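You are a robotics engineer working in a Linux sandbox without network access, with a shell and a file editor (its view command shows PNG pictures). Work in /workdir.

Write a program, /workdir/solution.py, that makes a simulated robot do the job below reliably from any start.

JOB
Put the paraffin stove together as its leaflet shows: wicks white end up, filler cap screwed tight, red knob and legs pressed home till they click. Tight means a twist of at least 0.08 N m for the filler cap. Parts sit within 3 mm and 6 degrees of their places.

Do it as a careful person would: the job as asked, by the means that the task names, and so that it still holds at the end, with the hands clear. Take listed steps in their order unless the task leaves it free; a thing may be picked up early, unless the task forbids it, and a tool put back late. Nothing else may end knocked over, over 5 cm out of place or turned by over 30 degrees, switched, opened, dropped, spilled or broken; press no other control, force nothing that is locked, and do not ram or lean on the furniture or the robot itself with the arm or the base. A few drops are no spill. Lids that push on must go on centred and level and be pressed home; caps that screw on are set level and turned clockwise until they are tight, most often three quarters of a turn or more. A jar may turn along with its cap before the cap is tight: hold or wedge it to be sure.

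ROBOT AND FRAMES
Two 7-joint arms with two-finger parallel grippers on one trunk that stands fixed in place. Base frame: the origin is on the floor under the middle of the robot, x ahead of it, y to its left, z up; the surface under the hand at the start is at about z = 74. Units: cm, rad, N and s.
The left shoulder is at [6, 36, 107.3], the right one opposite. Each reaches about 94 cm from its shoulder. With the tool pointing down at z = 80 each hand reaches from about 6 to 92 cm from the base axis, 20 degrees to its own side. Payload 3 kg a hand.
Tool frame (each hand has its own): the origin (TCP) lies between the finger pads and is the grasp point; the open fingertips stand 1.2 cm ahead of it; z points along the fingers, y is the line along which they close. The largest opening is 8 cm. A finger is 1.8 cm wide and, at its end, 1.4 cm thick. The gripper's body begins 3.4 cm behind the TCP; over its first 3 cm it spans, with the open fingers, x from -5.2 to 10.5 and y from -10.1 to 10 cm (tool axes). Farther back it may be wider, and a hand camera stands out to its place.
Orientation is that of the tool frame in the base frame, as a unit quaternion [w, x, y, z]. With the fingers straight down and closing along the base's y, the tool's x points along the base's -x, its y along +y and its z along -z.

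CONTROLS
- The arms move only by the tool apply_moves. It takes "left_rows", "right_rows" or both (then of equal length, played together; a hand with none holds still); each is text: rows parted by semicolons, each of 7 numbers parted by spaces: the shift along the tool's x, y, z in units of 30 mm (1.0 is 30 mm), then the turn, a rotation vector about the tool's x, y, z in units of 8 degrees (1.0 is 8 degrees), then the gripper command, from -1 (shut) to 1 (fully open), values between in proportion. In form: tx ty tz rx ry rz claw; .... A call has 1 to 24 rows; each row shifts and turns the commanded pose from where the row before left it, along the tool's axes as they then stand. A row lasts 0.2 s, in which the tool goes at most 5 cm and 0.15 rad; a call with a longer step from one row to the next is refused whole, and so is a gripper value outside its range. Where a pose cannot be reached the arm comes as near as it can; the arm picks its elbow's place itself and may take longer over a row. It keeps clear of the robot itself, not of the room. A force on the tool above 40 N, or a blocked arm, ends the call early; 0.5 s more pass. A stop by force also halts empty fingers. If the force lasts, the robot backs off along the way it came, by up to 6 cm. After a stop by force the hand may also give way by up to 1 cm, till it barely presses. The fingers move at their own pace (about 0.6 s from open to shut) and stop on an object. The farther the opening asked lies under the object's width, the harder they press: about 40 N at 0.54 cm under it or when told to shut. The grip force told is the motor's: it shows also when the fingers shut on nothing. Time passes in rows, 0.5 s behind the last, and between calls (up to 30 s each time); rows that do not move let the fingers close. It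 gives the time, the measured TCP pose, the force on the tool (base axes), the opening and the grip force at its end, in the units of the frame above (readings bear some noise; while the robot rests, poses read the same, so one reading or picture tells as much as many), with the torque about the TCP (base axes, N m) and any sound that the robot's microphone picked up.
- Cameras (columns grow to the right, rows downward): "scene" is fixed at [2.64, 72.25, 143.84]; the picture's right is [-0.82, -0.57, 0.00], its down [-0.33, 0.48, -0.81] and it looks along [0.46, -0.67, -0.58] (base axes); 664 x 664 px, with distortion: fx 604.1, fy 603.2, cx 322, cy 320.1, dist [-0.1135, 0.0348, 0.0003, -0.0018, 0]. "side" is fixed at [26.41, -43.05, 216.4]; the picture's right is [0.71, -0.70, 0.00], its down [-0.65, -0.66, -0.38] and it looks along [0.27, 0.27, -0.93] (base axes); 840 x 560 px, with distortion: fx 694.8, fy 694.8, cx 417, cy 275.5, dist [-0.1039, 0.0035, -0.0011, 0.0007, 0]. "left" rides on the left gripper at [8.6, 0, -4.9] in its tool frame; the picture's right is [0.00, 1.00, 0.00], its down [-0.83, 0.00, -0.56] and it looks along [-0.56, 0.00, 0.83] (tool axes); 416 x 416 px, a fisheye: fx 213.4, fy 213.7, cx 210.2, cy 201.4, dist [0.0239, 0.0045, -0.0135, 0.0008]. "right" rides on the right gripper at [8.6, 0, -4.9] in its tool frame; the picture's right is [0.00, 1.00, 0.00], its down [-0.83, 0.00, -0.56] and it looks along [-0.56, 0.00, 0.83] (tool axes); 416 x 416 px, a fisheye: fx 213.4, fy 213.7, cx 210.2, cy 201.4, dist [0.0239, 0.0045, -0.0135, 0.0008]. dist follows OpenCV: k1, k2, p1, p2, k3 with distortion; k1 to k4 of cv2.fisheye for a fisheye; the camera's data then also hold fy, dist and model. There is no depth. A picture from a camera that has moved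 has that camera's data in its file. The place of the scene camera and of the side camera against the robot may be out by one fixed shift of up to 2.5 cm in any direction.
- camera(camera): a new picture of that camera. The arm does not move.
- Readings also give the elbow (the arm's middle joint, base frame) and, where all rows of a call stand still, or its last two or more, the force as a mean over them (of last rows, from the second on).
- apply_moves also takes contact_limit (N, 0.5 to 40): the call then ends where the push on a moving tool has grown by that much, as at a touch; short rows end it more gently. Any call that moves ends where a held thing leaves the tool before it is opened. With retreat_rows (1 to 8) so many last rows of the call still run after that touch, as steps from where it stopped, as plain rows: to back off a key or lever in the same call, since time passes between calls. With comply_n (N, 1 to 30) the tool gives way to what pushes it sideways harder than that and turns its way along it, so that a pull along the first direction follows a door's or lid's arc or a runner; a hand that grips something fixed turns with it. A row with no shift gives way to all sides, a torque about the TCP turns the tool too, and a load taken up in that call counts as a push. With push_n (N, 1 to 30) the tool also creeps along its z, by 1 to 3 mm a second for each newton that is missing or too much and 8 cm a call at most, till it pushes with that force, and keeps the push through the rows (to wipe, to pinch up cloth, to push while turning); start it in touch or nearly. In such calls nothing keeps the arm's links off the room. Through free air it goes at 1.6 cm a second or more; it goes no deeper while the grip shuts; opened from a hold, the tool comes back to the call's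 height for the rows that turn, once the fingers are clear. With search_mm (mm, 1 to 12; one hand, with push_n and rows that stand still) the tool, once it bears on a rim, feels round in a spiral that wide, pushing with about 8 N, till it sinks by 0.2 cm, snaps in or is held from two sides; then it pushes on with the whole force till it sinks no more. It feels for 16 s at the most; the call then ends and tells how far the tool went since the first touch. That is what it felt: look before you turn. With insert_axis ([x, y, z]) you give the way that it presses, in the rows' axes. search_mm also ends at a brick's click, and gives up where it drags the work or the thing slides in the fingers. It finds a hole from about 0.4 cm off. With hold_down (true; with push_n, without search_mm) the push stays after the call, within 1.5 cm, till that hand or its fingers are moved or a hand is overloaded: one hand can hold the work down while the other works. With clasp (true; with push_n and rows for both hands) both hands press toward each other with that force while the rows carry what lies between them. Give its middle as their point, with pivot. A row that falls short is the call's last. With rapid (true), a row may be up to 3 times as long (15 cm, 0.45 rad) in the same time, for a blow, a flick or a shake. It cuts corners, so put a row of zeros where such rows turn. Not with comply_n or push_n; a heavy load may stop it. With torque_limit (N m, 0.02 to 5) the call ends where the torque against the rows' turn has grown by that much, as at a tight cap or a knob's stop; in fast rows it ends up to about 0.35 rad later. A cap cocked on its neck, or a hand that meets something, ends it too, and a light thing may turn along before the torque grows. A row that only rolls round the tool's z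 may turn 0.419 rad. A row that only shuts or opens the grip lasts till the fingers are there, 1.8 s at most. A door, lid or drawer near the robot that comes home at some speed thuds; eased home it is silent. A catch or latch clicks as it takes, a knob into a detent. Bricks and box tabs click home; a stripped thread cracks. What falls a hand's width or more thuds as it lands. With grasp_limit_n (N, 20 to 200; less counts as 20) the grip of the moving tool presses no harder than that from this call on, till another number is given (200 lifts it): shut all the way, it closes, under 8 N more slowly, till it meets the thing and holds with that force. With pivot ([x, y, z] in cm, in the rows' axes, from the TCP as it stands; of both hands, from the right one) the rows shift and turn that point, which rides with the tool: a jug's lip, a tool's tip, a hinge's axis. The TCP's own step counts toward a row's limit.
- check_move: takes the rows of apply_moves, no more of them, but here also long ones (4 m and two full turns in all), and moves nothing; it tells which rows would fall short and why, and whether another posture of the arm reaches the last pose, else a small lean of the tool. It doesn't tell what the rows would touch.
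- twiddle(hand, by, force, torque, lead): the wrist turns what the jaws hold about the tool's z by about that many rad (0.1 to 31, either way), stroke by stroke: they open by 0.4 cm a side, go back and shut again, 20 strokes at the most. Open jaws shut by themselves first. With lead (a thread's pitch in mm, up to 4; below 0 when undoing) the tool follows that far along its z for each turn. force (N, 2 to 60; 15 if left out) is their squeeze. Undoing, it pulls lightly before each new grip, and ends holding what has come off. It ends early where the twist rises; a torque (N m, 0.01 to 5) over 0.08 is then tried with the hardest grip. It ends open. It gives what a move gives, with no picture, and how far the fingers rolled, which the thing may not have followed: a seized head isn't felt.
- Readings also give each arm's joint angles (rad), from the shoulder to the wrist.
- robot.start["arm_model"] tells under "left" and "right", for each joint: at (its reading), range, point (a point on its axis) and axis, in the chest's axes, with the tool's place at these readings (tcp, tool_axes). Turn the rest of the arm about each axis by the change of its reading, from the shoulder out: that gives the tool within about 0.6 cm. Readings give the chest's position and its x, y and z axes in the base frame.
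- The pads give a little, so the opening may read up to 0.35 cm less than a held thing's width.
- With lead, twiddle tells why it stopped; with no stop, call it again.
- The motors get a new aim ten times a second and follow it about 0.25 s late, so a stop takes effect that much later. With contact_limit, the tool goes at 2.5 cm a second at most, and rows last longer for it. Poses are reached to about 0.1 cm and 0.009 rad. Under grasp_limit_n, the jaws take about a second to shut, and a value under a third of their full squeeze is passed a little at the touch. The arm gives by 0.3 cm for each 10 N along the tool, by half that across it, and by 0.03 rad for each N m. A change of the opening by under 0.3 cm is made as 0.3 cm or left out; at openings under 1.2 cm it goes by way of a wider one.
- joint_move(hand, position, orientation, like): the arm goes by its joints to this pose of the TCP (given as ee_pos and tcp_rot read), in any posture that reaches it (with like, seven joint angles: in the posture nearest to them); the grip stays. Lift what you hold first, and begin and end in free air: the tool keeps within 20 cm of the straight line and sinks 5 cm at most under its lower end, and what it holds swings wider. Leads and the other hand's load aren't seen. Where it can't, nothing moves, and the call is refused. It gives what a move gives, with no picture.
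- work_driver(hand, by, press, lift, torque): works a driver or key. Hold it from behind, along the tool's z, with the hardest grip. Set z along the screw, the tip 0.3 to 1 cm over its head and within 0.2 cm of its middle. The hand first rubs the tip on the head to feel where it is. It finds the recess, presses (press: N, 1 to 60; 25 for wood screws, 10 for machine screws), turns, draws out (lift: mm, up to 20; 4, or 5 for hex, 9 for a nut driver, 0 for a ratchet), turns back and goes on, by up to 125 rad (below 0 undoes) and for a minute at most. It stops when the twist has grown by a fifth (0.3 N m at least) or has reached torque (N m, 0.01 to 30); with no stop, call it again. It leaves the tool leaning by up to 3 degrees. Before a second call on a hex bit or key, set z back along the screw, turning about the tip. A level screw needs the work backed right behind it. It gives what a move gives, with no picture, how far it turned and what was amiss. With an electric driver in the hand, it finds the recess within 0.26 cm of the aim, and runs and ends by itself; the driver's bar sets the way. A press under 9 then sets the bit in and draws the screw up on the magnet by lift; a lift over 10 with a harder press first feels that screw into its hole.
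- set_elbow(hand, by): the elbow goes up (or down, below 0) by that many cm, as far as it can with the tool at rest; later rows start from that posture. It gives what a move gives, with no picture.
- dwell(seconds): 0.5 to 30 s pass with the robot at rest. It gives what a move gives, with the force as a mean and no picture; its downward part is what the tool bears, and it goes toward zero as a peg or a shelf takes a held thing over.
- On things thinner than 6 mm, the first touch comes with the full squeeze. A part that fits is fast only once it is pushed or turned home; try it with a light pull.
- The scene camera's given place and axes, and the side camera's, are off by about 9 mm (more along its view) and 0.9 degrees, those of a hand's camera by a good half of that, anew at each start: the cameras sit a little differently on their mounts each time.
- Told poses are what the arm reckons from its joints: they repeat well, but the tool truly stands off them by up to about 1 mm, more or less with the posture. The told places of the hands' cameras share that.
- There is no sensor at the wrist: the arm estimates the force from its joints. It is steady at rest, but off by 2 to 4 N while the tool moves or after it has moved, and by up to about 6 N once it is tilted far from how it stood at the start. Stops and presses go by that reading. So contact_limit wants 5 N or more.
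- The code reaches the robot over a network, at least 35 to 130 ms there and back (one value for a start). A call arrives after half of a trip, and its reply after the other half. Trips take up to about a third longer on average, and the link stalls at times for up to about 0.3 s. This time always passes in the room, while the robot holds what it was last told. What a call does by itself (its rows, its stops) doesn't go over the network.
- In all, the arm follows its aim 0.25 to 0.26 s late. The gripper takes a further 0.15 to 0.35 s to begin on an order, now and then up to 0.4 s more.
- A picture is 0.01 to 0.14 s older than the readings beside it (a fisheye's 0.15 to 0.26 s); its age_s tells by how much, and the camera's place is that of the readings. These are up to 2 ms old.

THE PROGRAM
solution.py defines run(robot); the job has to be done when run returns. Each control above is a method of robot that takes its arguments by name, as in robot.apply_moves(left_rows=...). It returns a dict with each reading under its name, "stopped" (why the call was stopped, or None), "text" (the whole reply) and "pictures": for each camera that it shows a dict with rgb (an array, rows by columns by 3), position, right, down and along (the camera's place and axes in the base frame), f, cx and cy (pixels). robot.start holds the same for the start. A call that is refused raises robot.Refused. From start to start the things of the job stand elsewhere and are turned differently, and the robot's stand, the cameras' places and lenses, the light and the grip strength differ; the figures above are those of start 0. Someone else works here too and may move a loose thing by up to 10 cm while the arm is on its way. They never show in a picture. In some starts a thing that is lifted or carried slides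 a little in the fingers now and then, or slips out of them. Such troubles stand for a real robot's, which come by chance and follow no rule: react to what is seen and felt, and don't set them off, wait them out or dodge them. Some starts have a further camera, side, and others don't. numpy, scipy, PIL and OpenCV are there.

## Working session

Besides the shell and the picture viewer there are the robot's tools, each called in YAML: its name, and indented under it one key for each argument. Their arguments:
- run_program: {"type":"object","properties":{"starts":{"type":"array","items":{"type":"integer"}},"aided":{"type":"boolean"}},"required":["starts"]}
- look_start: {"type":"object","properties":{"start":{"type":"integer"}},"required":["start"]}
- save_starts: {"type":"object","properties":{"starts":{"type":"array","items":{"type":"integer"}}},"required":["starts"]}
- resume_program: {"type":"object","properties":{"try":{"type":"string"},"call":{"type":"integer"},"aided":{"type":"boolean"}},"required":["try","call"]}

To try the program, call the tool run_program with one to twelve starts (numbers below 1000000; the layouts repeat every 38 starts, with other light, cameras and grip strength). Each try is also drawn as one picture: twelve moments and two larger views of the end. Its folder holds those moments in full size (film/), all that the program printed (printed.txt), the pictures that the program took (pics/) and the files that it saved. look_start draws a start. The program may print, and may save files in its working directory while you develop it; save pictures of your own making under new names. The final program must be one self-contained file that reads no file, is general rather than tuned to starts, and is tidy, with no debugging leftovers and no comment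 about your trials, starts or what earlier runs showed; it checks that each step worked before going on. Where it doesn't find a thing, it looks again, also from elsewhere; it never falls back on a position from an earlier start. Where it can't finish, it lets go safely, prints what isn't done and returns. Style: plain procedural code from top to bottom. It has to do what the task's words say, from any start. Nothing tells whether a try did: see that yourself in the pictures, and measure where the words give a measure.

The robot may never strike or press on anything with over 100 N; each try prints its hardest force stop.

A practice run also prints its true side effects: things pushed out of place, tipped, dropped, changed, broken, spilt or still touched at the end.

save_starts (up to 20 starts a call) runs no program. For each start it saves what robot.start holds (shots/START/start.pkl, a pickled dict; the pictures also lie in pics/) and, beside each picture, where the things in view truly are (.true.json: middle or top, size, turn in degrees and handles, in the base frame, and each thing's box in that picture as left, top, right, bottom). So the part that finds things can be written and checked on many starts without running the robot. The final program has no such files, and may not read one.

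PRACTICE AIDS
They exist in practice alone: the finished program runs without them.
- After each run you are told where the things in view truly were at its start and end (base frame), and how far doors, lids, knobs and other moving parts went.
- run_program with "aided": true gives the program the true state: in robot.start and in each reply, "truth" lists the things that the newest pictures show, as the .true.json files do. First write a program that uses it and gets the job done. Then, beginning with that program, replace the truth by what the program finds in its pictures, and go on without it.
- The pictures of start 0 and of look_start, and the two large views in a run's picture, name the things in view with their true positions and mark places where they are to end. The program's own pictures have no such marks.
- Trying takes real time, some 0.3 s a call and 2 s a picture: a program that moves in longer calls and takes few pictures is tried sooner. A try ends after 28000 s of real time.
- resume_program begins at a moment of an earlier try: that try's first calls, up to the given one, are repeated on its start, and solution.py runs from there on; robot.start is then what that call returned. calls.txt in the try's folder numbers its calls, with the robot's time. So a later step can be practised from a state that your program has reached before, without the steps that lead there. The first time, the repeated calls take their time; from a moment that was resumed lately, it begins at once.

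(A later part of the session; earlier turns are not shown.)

```bash
cd /workdir; sed -n 1330,1700p solution.py
```

```text
    """How wide a part is between the fingers, with the tool turned so in the part's frame; it may be held by its ends."""
    return PARTS[name]['height' if abs(turned[2, 1]) > 0.7 else 'width']


def open_gap(name, turned=DOWN):
    askew = abs(turned[2, 1]) * (abs(turned[2, 1]) < 0.7)
    return min(8.0, width_in(name, turned) + 2.5 * askew + (1.7 if name in SQUAT + RACKED else 3.0))


def ways_home(hand, name, home, grip, solids):
    """The walls of the sleeves leave no more room between them than the fingers take."""
    return ways_to_hold(hand, name, home, grip, None if 'wall' in PARTS[name] else PARTS[name]['width'] + 1.0, solids)


def ways_down(hand, name, target, beside, height, lean, back, roll, solids):
    """The ways to set a part down; fingers that closed on it askew have turned it square.

    A squat part may be let go a little short of its resting pose, since it tips the rest of the way.
    """
    lying, roll = tilt_of(target) > 1.0, roll * (roll > 1.0)
    plumb = math.copysign(lying * math.pi / 2, lean)
    for left in (0.0, 0.15, 0.3) + (0.45, 0.62) * (not lying) if name in SQUAT else (0.0,):
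        grip = grip_of(beside, height, lean + np.clip(plumb - lean, -left, left), back, roll)
        rest = raised(target, PARTS[name]['radius'] * math.sin(left))
        ways = ways_to_hold(hand, name, rest, grip, width_in(name, grip[1]) + 1.0, solids)
        if ways or left >= abs(plumb - lean):
            return [(cost + 2.0 * left, pose) for cost, pose in ways]
    return []


def plans(name, source, target, final, known=None):
    """Ways to take a part from one pose to another, as (cost, hand, grip, pick pose, put pose), the best first.

    known keeps the ways of picking it up from one call to the next.
    """
    solids, found, known = room(source), [], {} if known is None else known
    if tilt_of(source) > 2.4:
        source, target = flipped(name, source), flipped(name, target)
    for cost, *hold in grips_for(name, source, target):
        grip = grip_of(*hold)
        if len(found) > 12 and cost > min(plan[0] for plan in found):
            break
        for hand in SIDE:
            if (hand, *hold) not in known:
                known[(hand, *hold)] = ways_to_hold(hand, name, source, grip, open_gap(name, grip[1]), solids)
            picks = known[(hand, *hold)]
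            if picks:
                puts = ways_home(hand, name, target, grip, solids) if final else ways_down(hand, name, target, *hold, solids)
                found += [(cost + a + b + 0.01 * norm(pick[0] - shoulder(hand)), hand, grip, pick, put)
                          for a, pick in picks for b, put in puts]
    return sorted(found, key=lambda plan: plan[0])


def way_home(hand, item):
    """The tool's pose for the seat, with the part held as it is."""
    name, inside = state['held']
    grip = inverse(inside)
    if name == 'pan support':
        grip = compose((0 * UP, spun(-bearing(grip[0]))), grip)
    for _, put in ways_home(hand, name, home_of(item), grip, room()):
        if in_reach(hand, [raised(put, PARTS[name]['hover']), put]):
            return put
    raise Trouble('the %s cannot reach its place as it is held' % name)


def hover_over(name, source, pick):
    """The pose over the grip at which the fingers are clear of the part."""
    top = placed(source, hull_of(name))[:, 2].max()
    return raised(pick, top + 2.0 - placed(pick, fingers(open_gap(name, source[1].T @ pick[1])))[:, 2].min())


def get_ready(hand, pose):
    """Brings both arms to where the reach to a pose can be checked."""
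    if norm((pose[0] - shoulder(OTHER[hand]))[:2]) < 32.0:
        state['held high'].add(OTHER[hand])
    use(hand)
    if is_aloft(tool(hand)) and norm(tool(hand)[0] - aloft(hand, pose)[0]) > 5.0:
        go(hand, aloft(hand, pose))


def workable(name, source, found, hover):
    """The first of the plans whose whole way the arm can go."""
    for plan in found[:40]:
        _, hand, grip, pick, put = plan
        over, load = hover_over(name, source, pick), placed(inverse(grip), hull_of(name))
        way = route(hand, pick, raised(put, hover), np.vstack([fingers(width_in(name, grip[1])), load]), room(source))
        get_ready(hand, pick)
        if in_reach(hand, [raised(over, max(0.0, CRUISE + 3.0 - over[0][2])), pick, *way[1::2], put]):
            return plan
    return None


def free_spots(name, source):
    """Free places on the board that both hands can get at, the best first."""
    part = PARTS[name]
    size = part['radius'] if name in SQUAT or tilt_of(source) < 1.0 else math.hypot(part['radius'], part['height'] / 2)
    size = min(size, 2.5) if name in RACKED else size
    xs, ys = (np.arange(size + 2.0 - half, half - size - 2.0, 1.5) for half in BOARD_HALF)
    points = placed(state['board'], corners(xs, ys, (1.0,)))
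    space = distances(points, room(source)[2:]) - size
    far = np.max([np.linalg.norm(points - shoulder(hand), axis=1) for hand in SIDE], 0)
    scores = np.minimum(space, 6.0) - 0.3 * np.maximum(far, 70.0) - 0.02 * np.linalg.norm(points - source[0], axis=1)
    spots = []
    for k in np.argsort(-scores):
        if space[k] > 1.2 and len(spots) < 16 and all(norm(points[k] - spot) > 6.0 for spot in spots):
            spots.append(points[k])
    return [at_height(spot, BOARD) for spot in spots]


def lies_free(name, pose, solids):
    hull = placed(pose, hull_of(name))
    return distances(hull, solids[2:]).min() > 1.0 and max(past_edge(point)[0] for point in hull) < -1.0


def leads_on(item, target, spots):
    """Tells whether a part that rests at the target can be taken to the stove or, if squat and lying, stood up."""
    name, known = item[0], {}
    if name in SQUAT and tilt_of(target) > 1.0:
        return any(plans(name, target, (spot, EYE), False, known) for spot in spots[:4])
    return any(plan[0] < 9.0 for plan in plans(name, target, home_of(item), True))


def lies_open(name, pose, solids):
    """Tells whether a lying part is easy to take from straight above."""
    grip = grip_of((0, 0), PARTS[name]['height'] / 2, math.pi / 2, max(0.0, 1.45 - PARTS[name]['radius']))
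    return any(cost < 1.5 for hand in SIDE for cost, _ in ways_to_hold(hand, name, pose, grip, open_gap(name), solids))


def plan_rest(item, source):
    """A plan that sets the part down on the board, on its way to the stove or at least in the open, and its pose there."""
    name, spots, solids, known = item[0], free_spots(item[0], source), room(source), {}
    standing = [[(spot, EYE)] for spot in spots]
    lying = [[lying_pose(name, spot, k * math.pi / 6) for k in range(12)] for spot in spots]
    lying = [[pose for pose in poses if lies_free(name, pose, solids)] for poses in lying]
    if tilt_of(source) > 2.4:
        choices = lying + [[flipped(name, (spot, EYE))] for spot in spots if norm(spot - source[0]) > 8.0]
    elif tilt_of(source) > 1.0 or name in RACKED:
        choices = standing * (name in SQUAT) + lying
    else:
        choices = standing
    passed = []
    for targets in choices:
        options = [(plans(name, source, target, False, known), target) for target in targets]
        for found, target in sorted((option for option in options if option[0]), key=lambda option: option[0][0][0]):
            plan = (tilt_of(source) > 2.4 or leads_on(item, target, spots)) and workable(name, source, found, 3.0)
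            if plan:
                return [(plan, target)]
            passed += [(found, target)] * (tilt_of(target) > 1.0 and norm(target[0] - source[0]) > 8.0)
    for found, target in passed:
        plan = lies_open(name, target, solids) and workable(name, source, found, 3.0)
        if plan:
            return [(plan, target)]
    return []


def can_take(name, pose, solids):
    grips = [grip_of(*hold) for _, *hold in grips_for(name, pose, pose)]
    return any(ways_to_hold(hand, name, pose, grip, open_gap(name, grip[1]), solids)
               for grip in grips[:40] + [grip for grip in grips if abs(grip[1][2, 1]) > 0.1] for hand in SIDE)


def slides(name, source, solids):
    """The straight, free ways to where a part could be gripped, with its poses there; a lying one slides along its axis."""
    middle, heading, lying = middle_of(name, source), bearing(source[1][:, 2]), 0.6 < tilt_of(source) < 2.4
    found = []
    for way in [flat(heading + a) for a in np.arange(0.0, 6.2, math.pi if lying else math.pi / 6)]:
        places = []
        for length in np.arange(2.0, 17.0, 1.5):
            point = middle + way * length
            target = lying_pose(name, point, heading) if lying else (source[0] + way * length, source[1])
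            if (past_edge(point)[0] > max(-1.0, past_edge(middle)[0]) or len(places) == 3
                    or distances(placed(raised(target, 0.3), hull_of(name)), solids).min() < -0.15):
                break
            places += [(way * length, target)] * can_take(name, target, solids)
        found += [(3.0 / (k + 1) + 0.1 * norm(place[0]), *place) for k, place in enumerate(places)]
    return sorted(found, key=lambda slide: slide[0])


def presses(name, source, way, solids):
    """The poses in which the shut fingers can press on a part and draw it along, as (cost, hand, pose), the best first."""
    part, own, found = PARTS[name], np.array(solids_of(name, source)), []
    rise = part['radius'] if 0.6 < tilt_of(source) < 2.4 else part['height'] / 2
    for shift in [shift for shift in (0.0, -2.2, 2.2, -4.4, 4.4) if abs(shift) < 0.36 * part['height']]:
        top = middle_of(name, source) + source[1][:, 2] * shift + UP * rise
        for hand, yaw, lean in itertools.product(SIDE, np.arange(24) * math.pi / 12, (0.0, -0.3, 0.3, -0.6, 0.6)):
            R = upright(yaw) @ turn([0.0, lean, 0.0])
            poses = [(top - R @ [-0.9 * np.sign(lean), 0.0, 1.2] + way * share, R) for share in np.linspace(0.0, 1.0, 5)]
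            if distances(np.vstack([placed(pose, fingers(0.0)) for pose in poses]), solids).min() > 0.3:
                cost = max(pose_cost(hand, pose, 0.0, solids, own) for pose in poses) + tried_before(poses[0])
                found.append((cost + abs(lean) + 0.05 * abs(shift) + 0.5 * (hand != nearer_hand(top)), hand, poses[0]))
    return sorted((entry for entry in found if entry[0] < math.inf), key=lambda entry: entry[0])


def plan_slide(name, source):
    """A way to draw a part clear of what keeps the hand from it, as (hand, pose of the tool, way, the part's new pose)."""
    solids = room(source)
    for _, way, target in slides(name, source, solids) if name in RACKED + SQUAT or 'lying' in PARTS[name] else ():
        for _, hand, pose in presses(name, source, way, solids)[:8]:
            end = pose[0] + way, pose[1]
            get_ready(hand, end)
            if in_reach(hand, [raised(pose, 15.0), pose, end, raised(end, 15.0)]):
                return hand, pose, way, target
    raise Trouble('there is no way to take the %s' % name)


# ---------------------------------------------------------------- looking round

def eye_pose(eye, yaw, lean):
    R = upright(yaw) @ turn([0.0, lean, 0.0])
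    return eye - R @ LENS, R


def look_over(hand, middle, round_):
    """Pictures of one side of the table; every round takes them from other places."""
    shift = 5.0 * flat(2.4 * round_) * (round_ > 0)
    views = [(-16, 16, 0.0), (-12, 42, 0.0), (2, 54, -1.1), (6, 28, 0.0), (-4, 16, 0.9)]
    return [view(hand, eye_pose(vec(middle[0] + x, middle[1] + y * SIDE[hand], 106.0) + shift, yaw * SIDE[hand], 0.3))
            for x, y, yaw in views]


def fit_tank(shots, mount=False):
    """Finds the tank anew, wherever it stands; tells whether it was seen."""
    middle, _ = tank_middle(shots)
    guess = at_height(middle, BOARD), spun(tank_yaw(shots, middle))
    screens = [(at_height(middle, foot[2]), *rest) for foot, *rest in screens_but(None)[1:]] if state['done'] else []
    pose, quality = fit(shots, tank_outline, guess, [2, 2, 0.02, 1e-3, 1e-3, 0.1], (16, 12, 8, 6, 4, 3, 2, 2, 2),
                        screens, mount=mount)
    if quality > 0.4:
        state['tank'] = pose
    return quality > 0.4


def calibrate(hand, middle):
    """Looks at the tank from five sides, to learn where it stands and how the camera sits on the hand."""
    side = SIDE[hand]
    views = [(0.0, 6, 13, 0.0), (-1.2 * side, 5, 9, 0.0), (0.0, 0, 9, 0.4), (side, 5, 9, 0.0), (0.0, 3, 7, 0.0)]
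    for round_ in range(4):
        state['mount'][hand] = np.zeros(6)
        shots = [view(hand, view_pose(at_height(middle, BOARD + 7.0), yaw + 0.15 * round_, ahead, above, (0.0, lean)))
                 for yaw, ahead, above, lean in views]
        if (fit_tank(shots, mount=True) and norm((state['tank'][0] - middle)[:2]) < 5.0
                and all(fit([shot], tank_outline, state['tank'], [1e-3] * 6, (2,))[1] > 0.45 for shot in shots)):
            state['balance'][hand] = white_balance(shots, state['tank'][0])
            return
        middle = tank_middle(shots + look_over(hand, middle, round_))[0]
    raise Trouble('the tank was not found')


def take_stock(shots, name, middle, reach, doubt=1.0):
    """Replaces what is known of the parts of one kind round a middle by what the pictures show."""
    others = [pose for pose in state['loose'][name] if (np.abs(middle_of(name, pose) - middle)[:2] > reach).any()]
    found = candidates(shots, name, middle, reach)
    seen = [pose for pose, quality, _ in found if quality > doubt * PARTS[name]['sure']
            and all(norm(pose[0] - other[0]) > 2.0 for other in others)][:missing(name)]
    state['loose'][name] = (seen + others)[:missing(name)]
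    for pose in seen if name in RACKED else ():
        holes = [hole for kind, hole in state['racks'] if kind == name]
        is_new = len(holes) < len(PARTS[name]['places']) and all(norm((pose[0] - hole)[:2]) > 2.0 for hole in holes)
        if is_new and tilt_of(pose) < 0.1 and past_edge(pose[0])[0] < -1.0:
            state['racks'].append((name, at_height(pose[0], BOARD)))
    return seen


def survey():
    """Looks over the whole table; a part that it does not show is still looked for where it was."""
    shots = look_over('right', state['tank'][0], state['surveys']) + look_over('left', state['tank'][0], state['surveys'])
    state['surveys'] += 1
    if not refit_tank(shots):
        fit_tank(shots)
    if 'board' not in state:
        state['board'] = find_board(shots)
        state['leaflet'] = find_leaflet(shots)
    for name in filter(missing, PARTS):
        before = state['loose'][name]
        seen = take_stock(shots, name, state['board'][0], np.add(BOARD_HALF, 17.0), 0.9 if name in RACKED else 0.55)
        unseen = [pose for pose in before if all(norm(pose[0] - other[0]) > 2.0 for other in seen)]
        state['loose'][name] = (seen + unseen)[:missing(name)]


def round_tank(hand, middle, distance, round_):
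    """Pictures of the tank from three sides."""
    yaws = easy_yaw(hand, middle) + 0.2 * round_ + vec(-1.9, 0.0, 1.9)
    return [view(hand, eye_pose(at_height(middle, 101.0) - distance * flat(yaw), yaw, 0.0)) for yaw in yaws]


def fallen_on_stove(shots, name):
    """The pose and quality of the likeliest part of one kind that lies on the stove or leans against it."""
    part, middle, solids = PARTS[name], state['tank'][0], room(*state['loose'][name])
    points = grid(middle, [12.0 + part['height']] * 2)
    cloud = cloud_of(shots, name, points, on_table(points), BOARD + 11.0 + part['height'], solids)
    groups = rods_in(cloud, part['radius'], part['rod']) if name in RACKED else lumps_in(cloud, part['radius'], part['height'])
    found = [(None, 0.0)]
    for guesses in groups:
        pose, quality = surest(fit_part(shots, name, guess, FREE, (12, 8, 6, 4, 3, 2, 2)) for guess in guesses)
        hull = placed(pose, hull_of(name))
        if (distances(middle_of(name, pose)[None], solids)[0] > 0.4 * part['radius'] and distances(hull, solids).min() < 1.0
                and np.linalg.norm((hull - middle)[:, :2], axis=1).min() < 12.5):
            found.append((pose, quality))
    return surest(found)


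def search_stove(name):
    """Looks all round the stove for a part that has fallen on it."""
    middle = state['tank'][0]
    shots = [shot for round_ in (-3, 0, 3) for shot in round_tank(nearer_hand(middle), middle, 15.0, round_)]
    refit_tank(shots)
    pose, quality = fallen_on_stove(shots, name)
    if quality > PARTS[name]['sure']:
        others = [other for other in state['loose'][name] if norm(middle_of(name, other) - middle_of(name, pose)) > 3.0]
        state['loose'][name] = ([pose] + others)[:missing(name)]


def end_roughness(shot, name, pose, z):
    """How uneven an end of a lying part looks, and how squarely the camera sees it."""
    radius = PARTS[name]['radius']
    disc = placed(pose, np.vstack([circle(UP * z, share * radius, 16)[0] for share in (0.1, 0.3, 0.5, 0.7)]))
    pixels = project(shot, disc)
    square = unit(camera(shot)[0] - disc.mean(0)) @ pose[1][:, 2] * (1 if z else -1)
    light = np.log(sample(shot['rgb'], pixels).sum(1) + 20.0)
    return float(light.std()), max(0.0, square - 0.2) * (sample(shot['clear'], pixels).min() > 0.9)


def closed_end_up(hand, name, pose):
    """A lying part's pose with z towards its closed end, which is plain where the open one is not."""
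    middle, axis, height = middle_of(name, pose), pose[1][:, 2], PARTS[name]['height']
    vote = 0.0
    for sign in (-1, 1):
        yaw = easy_yaw(hand, middle) + np.clip(wrap(bearing(-sign * axis) - easy_yaw(hand, middle)), -2.4, 2.4)
        shot = view(hand, view_pose(middle + sign * axis * height / 2, yaw, 0.0, 4.0))
        for z in (0.0, height):
            roughness, weight = end_roughness(shot, name, pose, z)
            vote += weight * math.log(roughness / 0.08 + 0.1) * (-1 if z else 1)
    return pose if vote > 0 else flipped(name, pose)


def look_closely(name, pose):
    """Looks at a part from three sides; returns its pose if it is there."""
    middle = middle_of(name, pose)
    hand = nearer_hand(middle)
    top = at_height(middle, placed(pose, hull_of(name))[:, 2].max())
    shots = [view(hand, view_pose(top, easy_yaw(hand, middle) + yaw, 1.0, 6.0 + 0.6 * PARTS[name]['radius']))
             for yaw in (-1.7, 0.0, 1.7)]
    seen = take_stock(shots, name, middle, (12.0, 12.0))
    near = [k for k, other in enumerate(seen) if norm((middle_of(name, other) - middle)[:2]) < 2.5]
    if not near:
        return None
    pose = seen[near[0]]
    pose = flipped(name, pose) if tilt_of(pose) > 2.4 and name in SQUAT else pose
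    if tilt_of(pose) > 1.0 and name not in RACKED:
        p, R = closed_end_up(hand, name, pose)
        fits = [fit_part(shots, name, (p + slide * R[:, 2], R), LEVEL) for slide in (0.0, -0.6, 0.6)]
        pose = surest(fits)[0]
    elif name in SQUAT and min(end_roughness(shot, name, pose, PARTS[name]['height'])[0] for shot in shots) > 0.12:
        pose = flipped(name, pose)
    state['loose'][name][near[0]] = pose
    return pose


def locate(name, attempt):
    """The pose of the part to take next: one that leans or is on the stove comes first, one that lies elsewhere last."""
    for _ in range(6):
        known = sorted(state['loose'][name], key=lambda pose: (
            not is_on_stove(pose), 2 * (tilt_of(pose) > 1.0) - has_fallen(name, pose), round(norm(pose[0] - state['tank'][0]))))
        if not known:
            survey()
            continue
        pose = known[attempt // 3 % len(known)]
        if name not in RACKED or attempt or has_fallen(name, pose):
            pose = look_closely(name, pose)
        if pose:
            return pose
```

```bash
cd /workdir; sed -n 1700,2217p solution.py
```

```text
            return pose
    raise Trouble('no %s was found' % name)


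# ---------------------------------------------------------------- taking a part
# state['held'] is the name of the part in the hand and its pose in the tool's frame, or None.

def is_holding(hand):
    width = state['width']
    return state['jaws'][hand] == 0 and -min(0.35, 0.6 * width) < read(hand, 'opening') - width < 0.18


def grasp(hand, name, turned=DOWN):
    state['width'] = width_in(name, turned)
    jaws(hand, 0.0)
    if state['reading']['stopped'] or not is_holding(hand):
        raise Trouble('the fingers did not close on the %s' % name)


def check_hold(hand):
    if not is_holding(hand):
        raise Trouble('the %s has slipped out of the fingers' % state['held'][0])


def last_look(hand, name, source, over):
    """Makes sure that the part is still there and corrects its place across the line of sight."""
    middle, solids = middle_of(name, source), room(source)
    poses = [over] + [view_pose(over[0], easy_yaw(hand, middle) + yaw, 0.0, 2.0) for yaw in (0, -0.8, 0.8, -1.6, 1.6, -2.4, 2.4)]
    free = [pose for pose in poses if distances(np.linspace(placed(pose, LENS), middle, 40)[:-3], solids).min() > 0.4]
    if free and free[0] is not over:
        shot = view(hand, free[0])
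    else:
        go(hand, over)
        shot = look(hand)
    seen, quality = fit([shot], outline_at(name, source), source, [1.0, 1.0, 0.01, 1e-3, 1e-3, 1e-3],
                        (8, 6, 4, 3, 2, 2), screens_but(name))
    if quality < 0.8 * PARTS[name]['sure'] or norm(seen[0] - source[0]) > 0.9:
        raise Trouble('the %s is not where it was' % name)
    across = unit(np.cross(UP, middle - shot['eye']))
    return source[0] + across * ((seen[0] - source[0]) @ across), source[1]


def take(hand, name, source, pose):
    inside = compose(inverse(pose), source)
    use(hand)
    jaws(hand, open_gap(name, inside[1].T))
    seen = last_look(hand, name, source, hover_over(name, source, pose))
    pose = compose(seen, inverse(inside))
    state['tried'].append(pose)
    if norm(tool(hand)[0] - hover_over(name, seen, pose)[0]) > 1.0:
        go(hand, hover_over(name, seen, pose))
    move(hand, hover_over(name, seen, pose))
    for height in (1.0, 0.0):
        lower(hand, raised(pose, height), 0.5, 12)
    grasp(hand, name, inside[1].T)
    state['loose'][name] = [other for other in state['loose'][name] if other is not source]
    state['held'], state['taken from'] = (name, inside), seen


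def in_hand(shot):
    """A picture with its camera's place, and what can hide the held part, given in the tool's frame."""
    p, R = inverse(shot['tool'])
    screens = [(p + R @ foot, R @ axis, *size) for foot, axis, *size in screens_but(None)]
    return {**shot, 'eye': p + R @ shot['eye'], 'axes': R @ shot['axes'], 'screens': screens}


def past_held(shot):
    """A picture with the held part masked out."""
    clear = shot['clear'].copy()
    if state['held'] and state['held'][0] != 'pan support':
        name, inside = state['held']
        pixels = project(shot, placed(compose(shot['tool'], inside), hull_of(name)))
        cv2.fillConvexPoly(clear, cv2.convexHull(pixels.astype(np.int32)), 0)
    return {**shot, 'clear': cv2.erode(clear, np.ones((5, 5), np.uint8))}


def refit_held(hand, shots, knocked=False):
    """Corrects the held part's pose in the hand: it may have slid along its axis and, if it lay or was knocked, have turned."""
    name, inside = state['held']
    check_hold(hand)
    slack = [0.3, 0.05, 0.3, 0.08, 0.08, 0.08] if 'wall' in PARTS[name] else [0.1, 0.02, 0.1, 0.003, 0.03, 0.003]
    if name == 'leg' and not knocked and not has_fallen(name, state['taken from']):
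        slack[4] = 0.002
    guesses = [(inside[0] - slide * inside[1][:, 2], inside[1]) for slide in (0.0, -0.5, 0.5, 1.0, 1.5, 2.0)]
    tips = UP * (name in RACKED and tilt_of(state['taken from']) > 1.0)
    for sag in (-0.24, -0.16, -0.08, 0.08, 0.16, 0.24) if tips.any() else ():
        guesses.append(compose((tips, turn([0.0, sag, 0.0])), (inside[0] - tips, inside[1])))
    shots = [in_hand(shot) for shot in shots]
    fits = [fit(shots, outline_of(name, True), guess, slack, (8, 6, 4, 3, 2, 2), about=(tips, EYE)) for guess in guesses]
    pose, quality = max(fits, key=lambda result: result[1] + 0.12 * (result is fits[0]))
    if quality > 0.7 * PARTS[name]['sure']:
        state['held'] = name, pose


def let_go(hand):
    """Opens the fingers a little and lifts them off."""
    if state['jaws'][hand] == 0:
        jaws(hand, read(hand, 'opening') + 1.0)
    state['held'] = None
    move(hand, raised(tool(hand), 5.0), step=0.8)


def press(hand, force, rows, **options):
    """Pushes straight down with the given force."""
    stopped = play(hand, still(rows), push_n=force, insert_axis=list(-tool(hand)[1][2]), **options)['stopped']
    if stopped and 'search_mm' not in options:
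        raise Trouble(stopped)


def ease(hand, force):
    """Takes back what the arm has given under a push."""
    play(hand, rows_through(hand, [raised(tool(hand), 0.028 * force)], 0.3) + still(1))


def put_down(hand, pose, resting):
    """Sets the held part down off the stove, where it is expected to come to rest."""
    name = state['held'][0]
    go(hand, raised(pose, 3.0))
    check_hold(hand)
    touch(hand, raised(pose, 1.0), 0.5, 8)
    touch(hand, raised(pose, -0.5), 0.2, 5)
    if any(norm(resting[0] - hole) < 1.0 for _, hole in state['racks']) and height_over(hand, pose) > 0.7:
        press(hand, 8, 4, search_mm=5)
        if height_over(hand, pose) > PARTS[name]['rack'][2] - 0.3:
            raise Trouble('the %s does not go back into its rack' % name)
    let_go(hand)
    state['loose'][name].append(resting)


def draw_clear(name, source):
    """Presses the shut fingers on a part that cannot be gripped where it is and draws it to where it can."""
    hand, pose, way, target = plan_slide(name, source)
    state['tried'].append(pose)
    jaws(hand, 0.0)
    go(hand, raised(pose, 3.0))
    if touch(hand, raised(pose, 0.8), 0.5, 10) or not touch(hand, raised(pose, -0.8), 0.2, 5):
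        raise Trouble('the fingers did not come down on the %s' % name)
    rows = rows_through(hand, [(tool(hand)[0] + way, pose[1])], 0.3)
    play(hand, still(3) + rows + still(2), push_n=8, insert_axis=list(-pose[1][2]))
    move(hand, raised(tool(hand), 4.0), step=0.3)
    jaws(hand, 8.0)
    state['loose'][name] = [target if other is source else other for other in state['loose'][name]]


# ---------------------------------------------------------------- putting a part on the stove

def refit_tank(shots):
    """Corrects the tank's pose as these pictures show it; tells whether they show it near where it was."""
    p, R = state['tank']
    pose, quality = fit([past_held(shot) for shot in shots], tank_outline, (at_height(p, BOARD), spun(bearing(R[:, 0]))),
                        [0.5, 0.5, 0.05, 1e-4, 1e-4, 0.02], (8, 6, 4, 3, 2, 2), screens_but(None)[1:])
    if quality > 0.4:
        state['tank'] = pose
    return quality > 0.4


def find_tank_again(hand):
    for round_ in range(3):
        middle = tank_middle([past_held(shot) for shot in round_tank(hand, state['tank'][0], 22.0, round_)])[0]
        if fit_tank([past_held(shot) for shot in round_tank(hand, middle, 13.0, round_)]):
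            return
    raise Trouble('the tank was not found again')


def overview_pose(hand, item, over):
    """A second place from which the camera sees the seat past the held part."""
    name = item[0]
    yaw, easy = yaw_and_lean(hand, over)[0], easy_yaw(hand, over[0])
    if name == 'leg' and angle(-UP, over[1][:, 2]) > 0.6:
        return raised(over, 8.0)
    if name == 'leg':
        yaws = [easy + wrap(bearing(state['tank'][0] - seat_of(item)) + by - easy) for by in (-0.6, 0.0, 0.6)]
        yaw = max(yaws, key=lambda other: min(abs(other - yaw), 0.8) - 9.0 * (abs(other - easy) > 2.5))
        return at_height(seat_of(item), over[0][2]), upright(yaw)
    ahead = 7.0 + PARTS[name]['radius'] * ('wall' in PARTS[name])
    return view_pose(at_height(state['tank'][0], over[0][2]), yaw, ahead, 4.0)


def aim(item, R):
    """The tool's pose, turned about as R is, that sets the held part upright on its seat."""
    foot, axes = state['held'][1]
    R = swing(R @ axes[:, 2], UP) @ R
    if item[0] == 'pan support':
        R = spun(wrap(3 * (bearing(home_of(item)[1][:, 0]) - bearing(R @ axes[:, 0]))) / 3) @ R
    return seat_of(item) - R @ foot, R


def line_up(hand, item, put, knocked):
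    """Brings the held part over its seat, by what the camera shows of both; returns the tool's pose for the seat."""
    hover = PARTS[item[0]]['hover']
    for _ in range(3):
        shots = [view(hand, overview_pose(hand, item, raised(put, hover)))]
        if has_fallen(item[0], state['taken from']):
            refit_held(hand, shots)
            put = aim(item, put[1])
        go(hand, raised(put, hover))
        shots.append(look(hand))
        refit_held(hand, shots, knocked)
        if refit_tank(shots):
            put = aim(item, put[1])
            move(hand, raised(put, hover))
            return put
        find_tank_again(hand)
        put = way_home(hand, item)
    raise Trouble('the tank cannot be made out')


def insert(hand, item, put, aside):
    """Lowers the held part into its guide, feeling round for it if need be; tells whether it has gone in.

    A leg may hang lower in the fingers than it seems to, and then only its click tells.
    """
    part, is_leg = PARTS[item[0]], item[0] == 'leg'
    depth = part['entry'] - part['seat']
    put = put[0] + aside * unit(at_height(put[1][:, 0], 0.0)), put[1]
    if not touch(hand, raised(put, depth + 1.2), 0.5, 8) and not touch(hand, raised(put, depth + 0.5), 0.3, 8):
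        touch(hand, raised(put, -0.4), 0.2, 5)
    if height_over(hand, put) > depth + (2.8 if is_leg else 0.6):
        return False
    for force, options in [(9, {}), (9, {'search_mm': 4})] + [(22, {})] * is_leg:
        if height_over(hand, put) > part['caught'] and 'snap' not in state['heard']:
            press(hand, force, 6, **options)
    return height_over(hand, put) <= part['caught'] or 'snap' in state['heard']


def click_home(hand, item):
    """Presses until the part clicks; where no click is heard, a light pull tells whether it is fast."""
    for force in (16, 22, 28):
        if 'snap' not in state['heard']:
            press(hand, force, 6)
    press(hand, 14, 3)
    ease(hand, 14)
    if 'snap' not in state['heard']:
        pressed = tool(hand)
        if not touch(hand, raised(pressed, 0.6), 0.1, 7):
            raise Trouble('the %s did not click' % item[0])
        move(hand, pressed, step=0.2)
    state['fast'].add(item)


def collar_rise(shots, foot):
    """How far the upper end of a wick's brass lies above where it would with the wick at this foot; FAR for no wick."""
    heights, profile = np.arange(2.0, 6.0, 0.1), 0.0
    for shot in shots:
        front = foot + 0.4 * unit(at_height(camera(shot)[0] - foot, 0.0))
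        profile = profile + sample(tint(shot, 'brass'), project(shot, front + np.outer(heights, UP))) / len(shots)
    fall = profile[:-4] - profile[4:]
    return heights[2 + np.argmax(fall)] - 3.55 if fall.max() > 0.22 else FAR


def over_seat(item, yaw):
    return view_pose(seat_of(item) + UP * PARTS[item[0]]['height'], yaw, 1.0, 6.0)


def inspect(hand, item, height):
    """Looks at a seat from several sides. A part that is home counts as done; of one that is only near, the pose is returned."""
    name, part = item[0], PARTS[item[0]]
    yaw, easy = yaw_and_lean(hand, tool(hand))[0], easy_yaw(hand, tool(hand)[0])
    shots = [look(hand)]
    state['done'].add(item)
    for by in (1.3, 2.4, 0.6):
        shots.append(view(hand, over_seat(item, yaw - math.copysign(by, yaw - easy))))
        refit_tank(shots)
        home = raised(home_of(item), height - part['seat'])
        rises = [min(collar_rise(shots, home[0]), 1.5)] if name == 'wick' else [0.0, 0.7, 1.4]
        fits = [fit_part(shots, name, raised(home, z), [0.2, 0.2, 0.3, 0.03, 0.03, 0.03]) for z in rises]
        pose, quality = max(fits, key=lambda result: result[1] - 0.1 * norm(result[0][0] - home[0]))
        off = middle_of(name, pose) - middle_of(name, home)
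        if name in CLICKING:
            sits = item in state['fast']
        elif name == 'wick':
            sits = abs(rises[0]) < 0.3
        else:
            sits = quality > 0.42 and np.abs(off).max() < 0.4 and tilt_of(pose) < 0.08
        if sits:
            return None
    state['done'].remove(item)
    if part['places'] == [MIDDLE]:
        fits += [fit_part(shots, name, raised(home, z), FREE, (16, 12, 8, 6, 4, 3, 2, 2)) for z in (0.5, 1.5)]
    pose, quality = max(fits, key=lambda result: result[1] - 0.1 * norm(result[0][0] - home[0]))
    return pose if quality > 0.42 else None


def check_home(hand, item, height):
    inspect(hand, item, height)
    if item not in state['done']:
        raise Trouble('the %s does not sit in its place' % item[0])


def look_on_stove(item):
    """A part that has slipped or has not gone home may be on the stove; returns its pose if it has to be taken again."""
    name, hand = item[0], nearer_hand(seat_of(item))
    state['loose'][name] = [pose for pose in state['loose'][name] if not is_on_stove(pose)]
    state['done'].add(item)
    view(hand, over_seat(item, easy_yaw(hand, seat_of(item)) + 1.0))
    pose = inspect(hand, item, PARTS[name]['seat'])
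    if pose:
        state['loose'][name] = [pose] + state['loose'][name][:missing(name) - 1]
    return pose


def put_on(hand, item, put):
    """Sets the held part into its guide; where it does not go in, it is lined up anew and tried a little aside."""
    state['tried'].append(put)
    for attempt, aside in enumerate((0.0, 0.0, 0.5, -0.5)):
        put = line_up(hand, item, put, attempt > 0)
        if insert(hand, item, put, aside):
            return
        move(hand, raised(tool(hand), 3.0), step=0.5)
    raise Trouble('the %s does not go into its place' % item[0])


def screw(hand, pose):
    """Turns the cap stroke by stroke until it is tight; one that binds at once is cocked and is turned back."""
    for _ in range(32):
        reply = call('twiddle', hand=hand, by=STROKE, force=15, torque=0.13, lead=2)
        state['turned'] += float(reply['fingers rolled'])
        if 'rose to the torque' in str(reply['stopped']):
            if state['turned'] > 4.0:
                state['jaws'][hand] = float(read(hand, 'opening'))
                return
            call('twiddle', hand=hand, by=-state['turned'] - 0.3, force=30, lead=-2)
            state['turned'] = 0.0
            jaws(hand, open_gap('filler cap'))
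        state['jaws'][hand] = float(read(hand, 'opening'))
        move(hand, (at_height(pose[0], tool(hand)[0][2]), pose[1]), contact_limit=15)
    raise Trouble('the filler cap does not get tight')


def tighten(item, attempt):
    """Screws the cap down that sits on the neck."""
    name, solids = item[0], room()
    ways = [(cost + height + 0.5 * (hand != state['hand']), hand, pose) for hand in SIDE for height in (1.8, 2.0, 2.2, 2.5)
            for cost, pose in ways_to_hold(hand, name, home_of(item), grip_of((0, 0), height, 0.0, 0.0), open_gap(name), solids,
                                           (0.0, STROKE / 2, STROKE))]
    if not ways:
        raise Trouble('the filler cap is out of reach')
    _, hand, pose = min(ways, key=lambda way: way[0])
    grip = compose(inverse(state['tank']), pose)
    if not refit_tank(round_tank(hand, state['tank'][0], 13.0, attempt)):
        find_tank_again(hand)
    pose = compose(state['tank'], grip)
    state['tried'].append(pose)
    jaws(hand, open_gap(name))
    go(hand, raised(pose, 3.0))
    lower(hand, pose, 0.5, 12)
    grasp(hand, name)
    screw(hand, pose)
    let_go(hand)
    check_home(hand, item, PARTS[name]['home'])


def draw_tank_near():
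    """Slides the tank a little towards the robot, by a leg socket, if its neck is beyond the reach of both hands."""
    neck = on_tank(NECK)
    hand = nearer_hand(neck + vec(0.0, 3.0, 0.0))
    if min(norm((neck - shoulder(each))[:2]) for each in SIDE) < 79.2:
        return
    way = min(4.5, norm((neck - shoulder(hand))[:2]) - 78.0) * unit(at_height(shoulder(hand) - neck, 0.0))
    socket = max((on_tank(place) for place in SOCKETS), key=lambda point: point @ way)
    yaw = bearing(socket - state['tank'][0])
    pose = at_height(socket, BOARD + 6.8), upright(easy_yaw(hand, socket) + wrap(2 * (yaw - easy_yaw(hand, socket))) / 2)
    use(hand)
    jaws(hand, 3.8)
    go(hand, raised(pose, 3.0))
    lower(hand, pose, 0.4, 12)
    jaws(hand, 0.0)
    move(hand, (pose[0] + way, pose[1]), step=0.3, contact_limit=25)
    let_go(hand)
    state['tank'] = state['tank'][0] + way, state['tank'][1]
    find_tank_again(hand)


# ---------------------------------------------------------------- the job

def choose(item, source):
    """A plan for the part, and the pose in which it will rest on the board if it cannot go to the stove at once."""
    name = item[0]
    direct = not (name in SQUAT and tilt_of(source) > 0.1)
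    plan = direct and workable(name, source, plans(name, source, home_of(item), True), PARTS[name]['hover'])
    options = [(plan, None)] * bool(plan)
    if not plan or name in SQUAT and plan[0] > 4.0:
        options += plan_rest(item, source)
    return min(options, key=lambda option: option[0][0] + 1.5 * bool(option[1]), default=(None, None))


def bring_on(item, source):
    """Takes a part to its place on the stove or to a rest on the way there."""
    name = item[0]
    plan, resting = choose(item, source)
    if not plan:
        return draw_clear(name, source)
    _, hand, _, grip_pose, put = plan
    take(hand, name, source, grip_pose)
    state['heard'] = ''
    off = source[0] - seat_of(item)
    if name not in CLICKING or norm(off[:2]) > 0.4 or off[2] > PARTS[name]['caught']:
        move(hand, raised(tool(hand), 3.0), step=0.6)
        if resting:
            return put_down(hand, put, resting)
        put_on(hand, item, put)
    if name in CLICKING:
        click_home(hand, item)
    let_go(hand)
    check_home(hand, item, PARTS[name]['seat'])


def put_back(hand, attempt):
    """Sets the held part down where it came from or, failing that, on a free place as it rested there."""
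    name, inside = state['held']
    resting = state['taken from']
    touch(hand, raised(tool(hand), 2.5), 0.5, 16)
    if attempt:
        spot = free_spots(name, resting)[attempt - 1]
        turned = spun(yaw_and_lean(hand, tool(hand))[0] - yaw_and_lean(hand, compose(resting, inverse(inside)))[0])
        resting = lying_pose(name, spot, bearing(turned @ resting[1][:, 2])) if tilt_of(resting) > 1.0 else (spot, turned)
    put_down(hand, compose(resting, inverse(inside)), resting)


def recover():
    """Gets the working hand empty and clear."""
    hand = state['hand']
    for attempt in range(4):
        if state['held'] and is_holding(hand):
            try_to(put_back, hand, attempt)
    if state['held']:
        state['loose'][state['held'][0]].append(state['taken from'])
    for _ in range(3):
        if try_to(let_go, hand):
            return
        p, R = tool(hand)
        away = unit(at_height(p - shoulder(OTHER[hand]), 0.0)) + unit(at_height(shoulder(hand) - p, 0.0)) / 2
        try_to(touch, hand, (p + 4.0 * away + 2.0 * UP, R), 0.5, 10)


def try_to(step, *arguments):
    """Tells whether a step that the work can do without has worked."""
    try:
        step(*arguments)
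    except MISHAPS as trouble:
        print('Passing over:', trouble)
        return False
    return True


def insist(step, *arguments, attempts):
    """Tries a step until it works; the step is told how often it has failed."""
    for attempt in range(attempts):
        try:
            return step(*arguments, attempt)
        except MISHAPS as trouble:
            print('Trying again:', trouble)
            recover()
    raise Trouble('too many tries have failed')


def get_to_know(hand, attempt):
    pictures = state['robot'].start['pictures']
    middle = state['tank'][0] if 'tank' in state else tank_middle([make_shot(each, pictures[each]) for each in SIDE])[0]
    calibrate(hand, middle)


def prepare(attempt):
    survey()
    if any(len(state['loose'][name]) < missing(name) for name in PARTS):
        survey()
    draw_tank_near()


def assemble(item, attempt):
    """Gets one part home; after a failure it first looks where things are now."""
    stray = attempt and look_on_stove(item)
    if attempt and not stray and item not in state['done']:
        survey()
        if 'colour' in PARTS[item[0]]:
            search_stove(item[0])
    for _ in range(6):
        if item in state['done']:
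            state['tried'], state['held high'] = [], set()
            return
        bring_on(item, stray or locate(item[0], attempt))
        stray = None
    raise Trouble('the %s cannot be brought to the stove' % item[0])


def turn_in_order(item):
    """The kinds of part come as in the leaflet; of one kind, the places that the right hand gets at best come last."""
    return list(PARTS).index(item[0]), seat_of(item) @ flat(-1.75)


def begin(robot):
    state.update({
        'robot': robot, 'reading': robot.start, 'heard': '', 'hand': 'left', 'held high': set(),
        'jaws': {hand: 8.0 for hand in SIDE}, 'mount': {hand: np.zeros(6) for hand in SIDE},
        'balance': {hand: np.ones(3, np.float32) for hand in SIDE},
        'loose': {name: [] for name in PARTS}, 'racks': [], 'surveys': 0,
        'held': None, 'taken from': None, 'width': 0.0, 'tried': [], 'done': set(), 'fast': set(), 'turned': 0.0})


def run(robot):
    begin(robot)
    to_do = [(name, k) for name in PARTS for k in range(len(PARTS[name]['places']))]
    try:
        for hand in SIDE:
            insist(get_to_know, hand, attempts=3)
        insist(prepare, attempts=3)
        to_do.sort(key=turn_in_order)
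        while to_do:
            insist(assemble, to_do[0], attempts=6)
            if to_do[0][0] == 'filler cap':
                insist(tighten, to_do[0], attempts=3)
            to_do.pop(0)
    except Trouble as trouble:
        print('Stopped:', trouble)
    for hand in (state['hand'], OTHER[state['hand']]):
        try_to(park, hand)
    print('Not done: ' + ', '.join(name for name, _ in to_do) if to_do else 'The stove is put together.')
```

```bash
cd /workdir; head -5 runs/055_start2012/calls.txt; for d in runs/055_start*; do echo $d $(grep -ci 'snap\|click' $d/calls.txt) $(grep -c 'rose to' $d/calls.txt) $(grep -c twiddle $d/calls.txt); done; cat dr.py; cat src/e20.py; cat src/dbg.py
```

```text
1 2.5 s apply_moves
2 4.5 s joint_move
3 7.5 s apply_moves
4 7.6 s camera
5 11.0 s apply_moves
runs/055_start2001 0 0 12
runs/055_start2002 0 0 12
runs/055_start2003 0 0 12
runs/055_start2004 0 0 12
runs/055_start2005 0 0 12
runs/055_start2006 0 0 12
runs/055_start2007 0 0 12
runs/055_start2008 0 0 12
runs/055_start2009 0 0 12
runs/055_start2010 0 0 12
runs/055_start2011 0 0 12
runs/055_start2012 0 0 13
import sys,glob,re
# one line per drop: what followed it
for d in sorted(glob.glob('/workdir/runs/%s*'%sys.argv[1]),key=lambda d:int(d.split('start')[-1])):
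    out=''; last=''
    for l in open(d+'/log.txt'):
        m=re.match(r'\s*(\d+) (p\d+) (.*)',l)
        if not m: continue
        t,p,b=m.groups()
        if 'NOTE DROP' in b: out+='\n %s %s '%(t,p)+re.sub(r"[\[\]'(),]|\.\d(?=[,\]])","",re.sub(r'\s+',' ',b.split('from')[1])).split(' r ',1)[1]+': '; last='drop'
        elif not out: continue
        elif b.startswith('PLAN'):
            last='rest' if "'rest'" in b else 'home'; g=re.search(r'tilt (\S+)',b).group(1)
            if float(g)>0.1: out+=last[0].upper()+'(%s) '%('L' if ' left ' in b else 'R')
        elif b.startswith('grip') and last=='rest': out+='g%s '%b.split()[1]
        elif 'NOTE slide' in b: out+='SLIDE '
        elif b.startswith('TROUBLE') and 'on purpose' not in b: out+='[%s %s] '%(t,b.split(',) ')[1][:34])
        elif b.startswith('checkpoint'): out+='OK '
        elif 'GIVEN UP' in b: out+='GIVEN UP'
    print('==',d.split('start')[-1],out)

DROPS = {'seen': set(), 'rng': None}
KIND = open('/workdir/mode.txt').read().split()
_line_up = line_up
def line_up(hand, item, put, knocked):
    if item in DROPS['seen'] or has_fallen(item[0], state['taken from']):
        return _line_up(hand, item, put, knocked)
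    DROPS['seen'].add(item)
    DROPS['rng'] = DROPS['rng'] or np.random.default_rng(int(state['tank'][0][0]) * 100 + int(abs(state['tank'][0][1])) + int(KIND[1]))
    way = route(hand, tool(hand), overview_pose(hand, item, raised(put, PARTS[item[0]]['hover'])), carried(hand), room())
    steps = between(hand, tool(hand), way[0], 1.0)[::2] + [p for p in between(hand, way[0], way[2], 1.0) if norm((p[0] - state['tank'][0])[:2]) > 12.5]
    k = int(DROPS['rng'].uniform(0.1, 1.0) * len(steps))
    move(hand, *([way[0]] if steps[k][0][2] > way[0][0][2] - 0.01 else []), steps[k], step=3.0)
    at = compose(tool(hand), state['held'][1])
    jaws(hand, read(hand, 'opening') + 1.2)
    call('dwell', seconds=3)
    T = [t for h in ('scene', hand) for t in state['robot'].camera(camera=h).get('truth') or [] if TN[item[0]] in t['name']]
    T = sorted(T, key=lambda t: (t['tilt'] < 3, norm(np.array(t['centre']) - at[0])))[:1]
    note('NOTE DROP', item, 'from', at[0].round(0), 'r %.0f' % norm((at[0] - state['tank'][0])[:2]), 'to', [(t['centre'], t['tilt'], 'r %.0f' % norm((np.array(t['centre']) - state['tank'][0])[:2])) for t in T])
    raise Trouble('dropped on purpose')
_locate = locate
def locate(name, attempt):
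    lying = [p for p in state['loose'][name] if tilt_of(p) > 1.0 and not is_on_stove(p)]
    pose = lying and look_closely(name, lying[0])
    return pose or _locate(name, attempt)
def print(*a, **k):
    if k: __import__('builtins').print(*a, **k)
def run(robot):
    begin(robot)
    try:
        for hand in SIDE:
            insist(get_to_know, hand, attempts=3)
        insist(prepare, attempts=3)
        checkpoint()
        for item in sorted([(KIND[0], k) for k in range(len(PARTS[KIND[0]]['places']))], key=turn_in_order)[-6:]:
            insist(assemble, item, attempts=4)
            checkpoint()
    except Trouble as trouble:
        note('NOTE GIVEN UP', trouble)


import pickle, time
np.set_printoptions(precision=2, suppress=True, linewidth=200)
DBG = dict(n=0, calls=0, log=open('log.txt', 'w'))
def note(*a):
    print('%4.0f' % state['reading'].get('time_s', 0), 'p%d' % DBG['n'], *a, file=DBG['log'], flush=True)
def look(hand):
    r = state['robot'].camera(camera=hand); s = make_shot(hand, r['pictures'][hand])
    DBG['n'] += 1
    d = {k: v for k, v in s.items() if k not in ('layers', 'clear', 'rgb')}
    d['raw'] = np.array(r['pictures'][hand]['rgb']).astype(np.uint8); d['truth'] = r.get('truth'); d['state'] = snapshot()
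    pickle.dump(d, open('p%03d.pkl' % DBG['n'], 'wb'))
    return s
def snapshot():
    return pickle.loads(pickle.dumps({k: v for k, v in state.items() if k not in ('robot', 'reading')}))
def checkpoint():
    pickle.dump(snapshot(), open('cp_%02d.pkl' % len(state['done']), 'wb')); note('checkpoint', len(state['done']))
def brief():
    skip = ('time_s', 'left_', 'right_', 'chest', 'left joints', 'right joints', 'stopped in', 'truth')
    return ' | '.join(l for l in state['reading']['text'].split('\n') if not l.startswith(skip))[:300]
def tell_plan(item, source, plan):
    c, hand, grip, pk, pt = plan
    note('PLAN', item, hand, 'cost %.2f' % c, 'src', source[0], 'tilt %.2f' % tilt_of(source), 'grip', grip[0], 'lean %.2f' % angle(-UP, grip[1][:, 2]),
         'yaws %.2f %.2f' % (yaw_and_lean(hand, pk)[0], yaw_and_lean(hand, pt)[0]), 'stretch %.1f %.1f' % (stretch(hand, pk), stretch(hand, pt)))
TN = {'filler cap': 'filler cap', 'wick': 'wick', 'leg': 'stove leg', 'inner sleeve': 'inner flame sleeve', 'outer sleeve': 'outer flame sleeve', 'heat shield': 'heat shield', 'pan support': 'pan support', 'red knob': 'knob'}
def spy(label, name, hand):
    if 'truth' not in state['robot'].start: return
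    T = state['robot'].camera(camera=hand).get('truth') or []
    p = tool(hand)[0]
    c = sorted((t for t in T if TN[name] in t['name']), key=lambda t: norm(np.array(t['centre']) - p))[:1]
    note('  spy', label, [(t['centre'], t['tilt']) for t in c], 'thought', middle_of(name, compose(tool(hand), state['held'][1])) if state['held'] else '', [(t['centre'], t['yaw']) for t in T if 'tank' in t['name']])
ATTEMPTS = 6
def resume():
    import os
    if not os.path.exists('/workdir/resume.txt') or state['robot'].start['time_s'] < 1: return False
    d, n = open('/workdir/resume.txt').read().split()
    state.update(pickle.load(open('/workdir/runs/%s/cp_%02d.pkl' % (d, int(n)), 'rb'))); call('dwell', seconds=0.5); note('checkpoint', 0); return True
_call = call
DBG['j'] = open('joints.txt', 'w')
def call(name, **arguments):
    r = _call(name, **arguments)
    for h in SIDE:
        if h + '_rows' in arguments or arguments.get('hand') == h:
            print('%.0f' % r['time_s'], h, name, *['%.3f' % v for v in [*r[h + '_joint angles'], *r[h + '_ee_pos'], *r[h + '_tcp_rot'], *r[h + '_elbow']]], 'short' if 'out of reach' in r['text'] else '', file=DBG['j'], flush=True)
    return r
def in_reach(hand, poses):
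    rows = rows_through(hand, poses, 200.0, 1.1)
    try: t = state['robot'].check_move(**{hand + '_rows': as_text(hand, rows)})['text']
    except state['robot'].Refused as e: t = str(e)
    ok = 'every row is in reach' in t
    DBG['calls'] = 0 if ok else DBG['calls'] + 1
    if 0 < DBG['calls'] < 4: note('NOTE CM', hand, len(rows), [p[0].round(0).tolist() for p in poses], t.split('truth')[0][:300].replace('\n', ' | '))
    return ok

def note_if(c, *a):
    if c: note(*a)
def run(robot):
    begin(robot)
    to_do = [(name, k) for name in PARTS for k in range(len(PARTS[name]['places']))]
    try:
        if not resume():
            for hand in SIDE:
                insist(get_to_know, hand, attempts=3)
            insist(prepare, attempts=3)
            checkpoint()
        to_do = sorted((item for item in to_do if item not in state['done']), key=turn_in_order)
        while to_do:
            insist(assemble, to_do[0], attempts=ATTEMPTS)
            if to_do[0][0] == 'filler cap':
                insist(tighten, to_do[0], attempts=3)
            to_do.pop(0)
            checkpoint()
    except Trouble as trouble:
        print('Stopped:', trouble)
    for hand in (state['hand'], OTHER[state['hand']]):
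        try_to(park, hand)
    print('Not done: ' + ', '.join(name for name, _ in to_do) if to_do else 'The stove is put together.')
MISHAPS = (Trouble,)

def sight(shot, pixels):
    """The directions in which the pixels look."""
    q = (np.asarray(pixels, float) - shot['centre']) / shot['focus']
    radius = np.linalg.norm(q, axis=-1) + 1e-9
    theta = radius
    for _ in range(6):
        theta = radius / lens_gain(shot, np.minimum(theta, 1.45))
    rays = np.concatenate([q * (np.sin(theta) / radius)[..., None], np.cos(theta)[..., None]], -1)
    return rays @ camera(shot)[1].T


def on_level(shot, pixels, z):
    eye, rays = camera(shot)[0], sight(shot, pixels)
    return eye + rays * ((z - eye[2]) / np.minimum(rays[..., 2], -0.05))[..., None]
```

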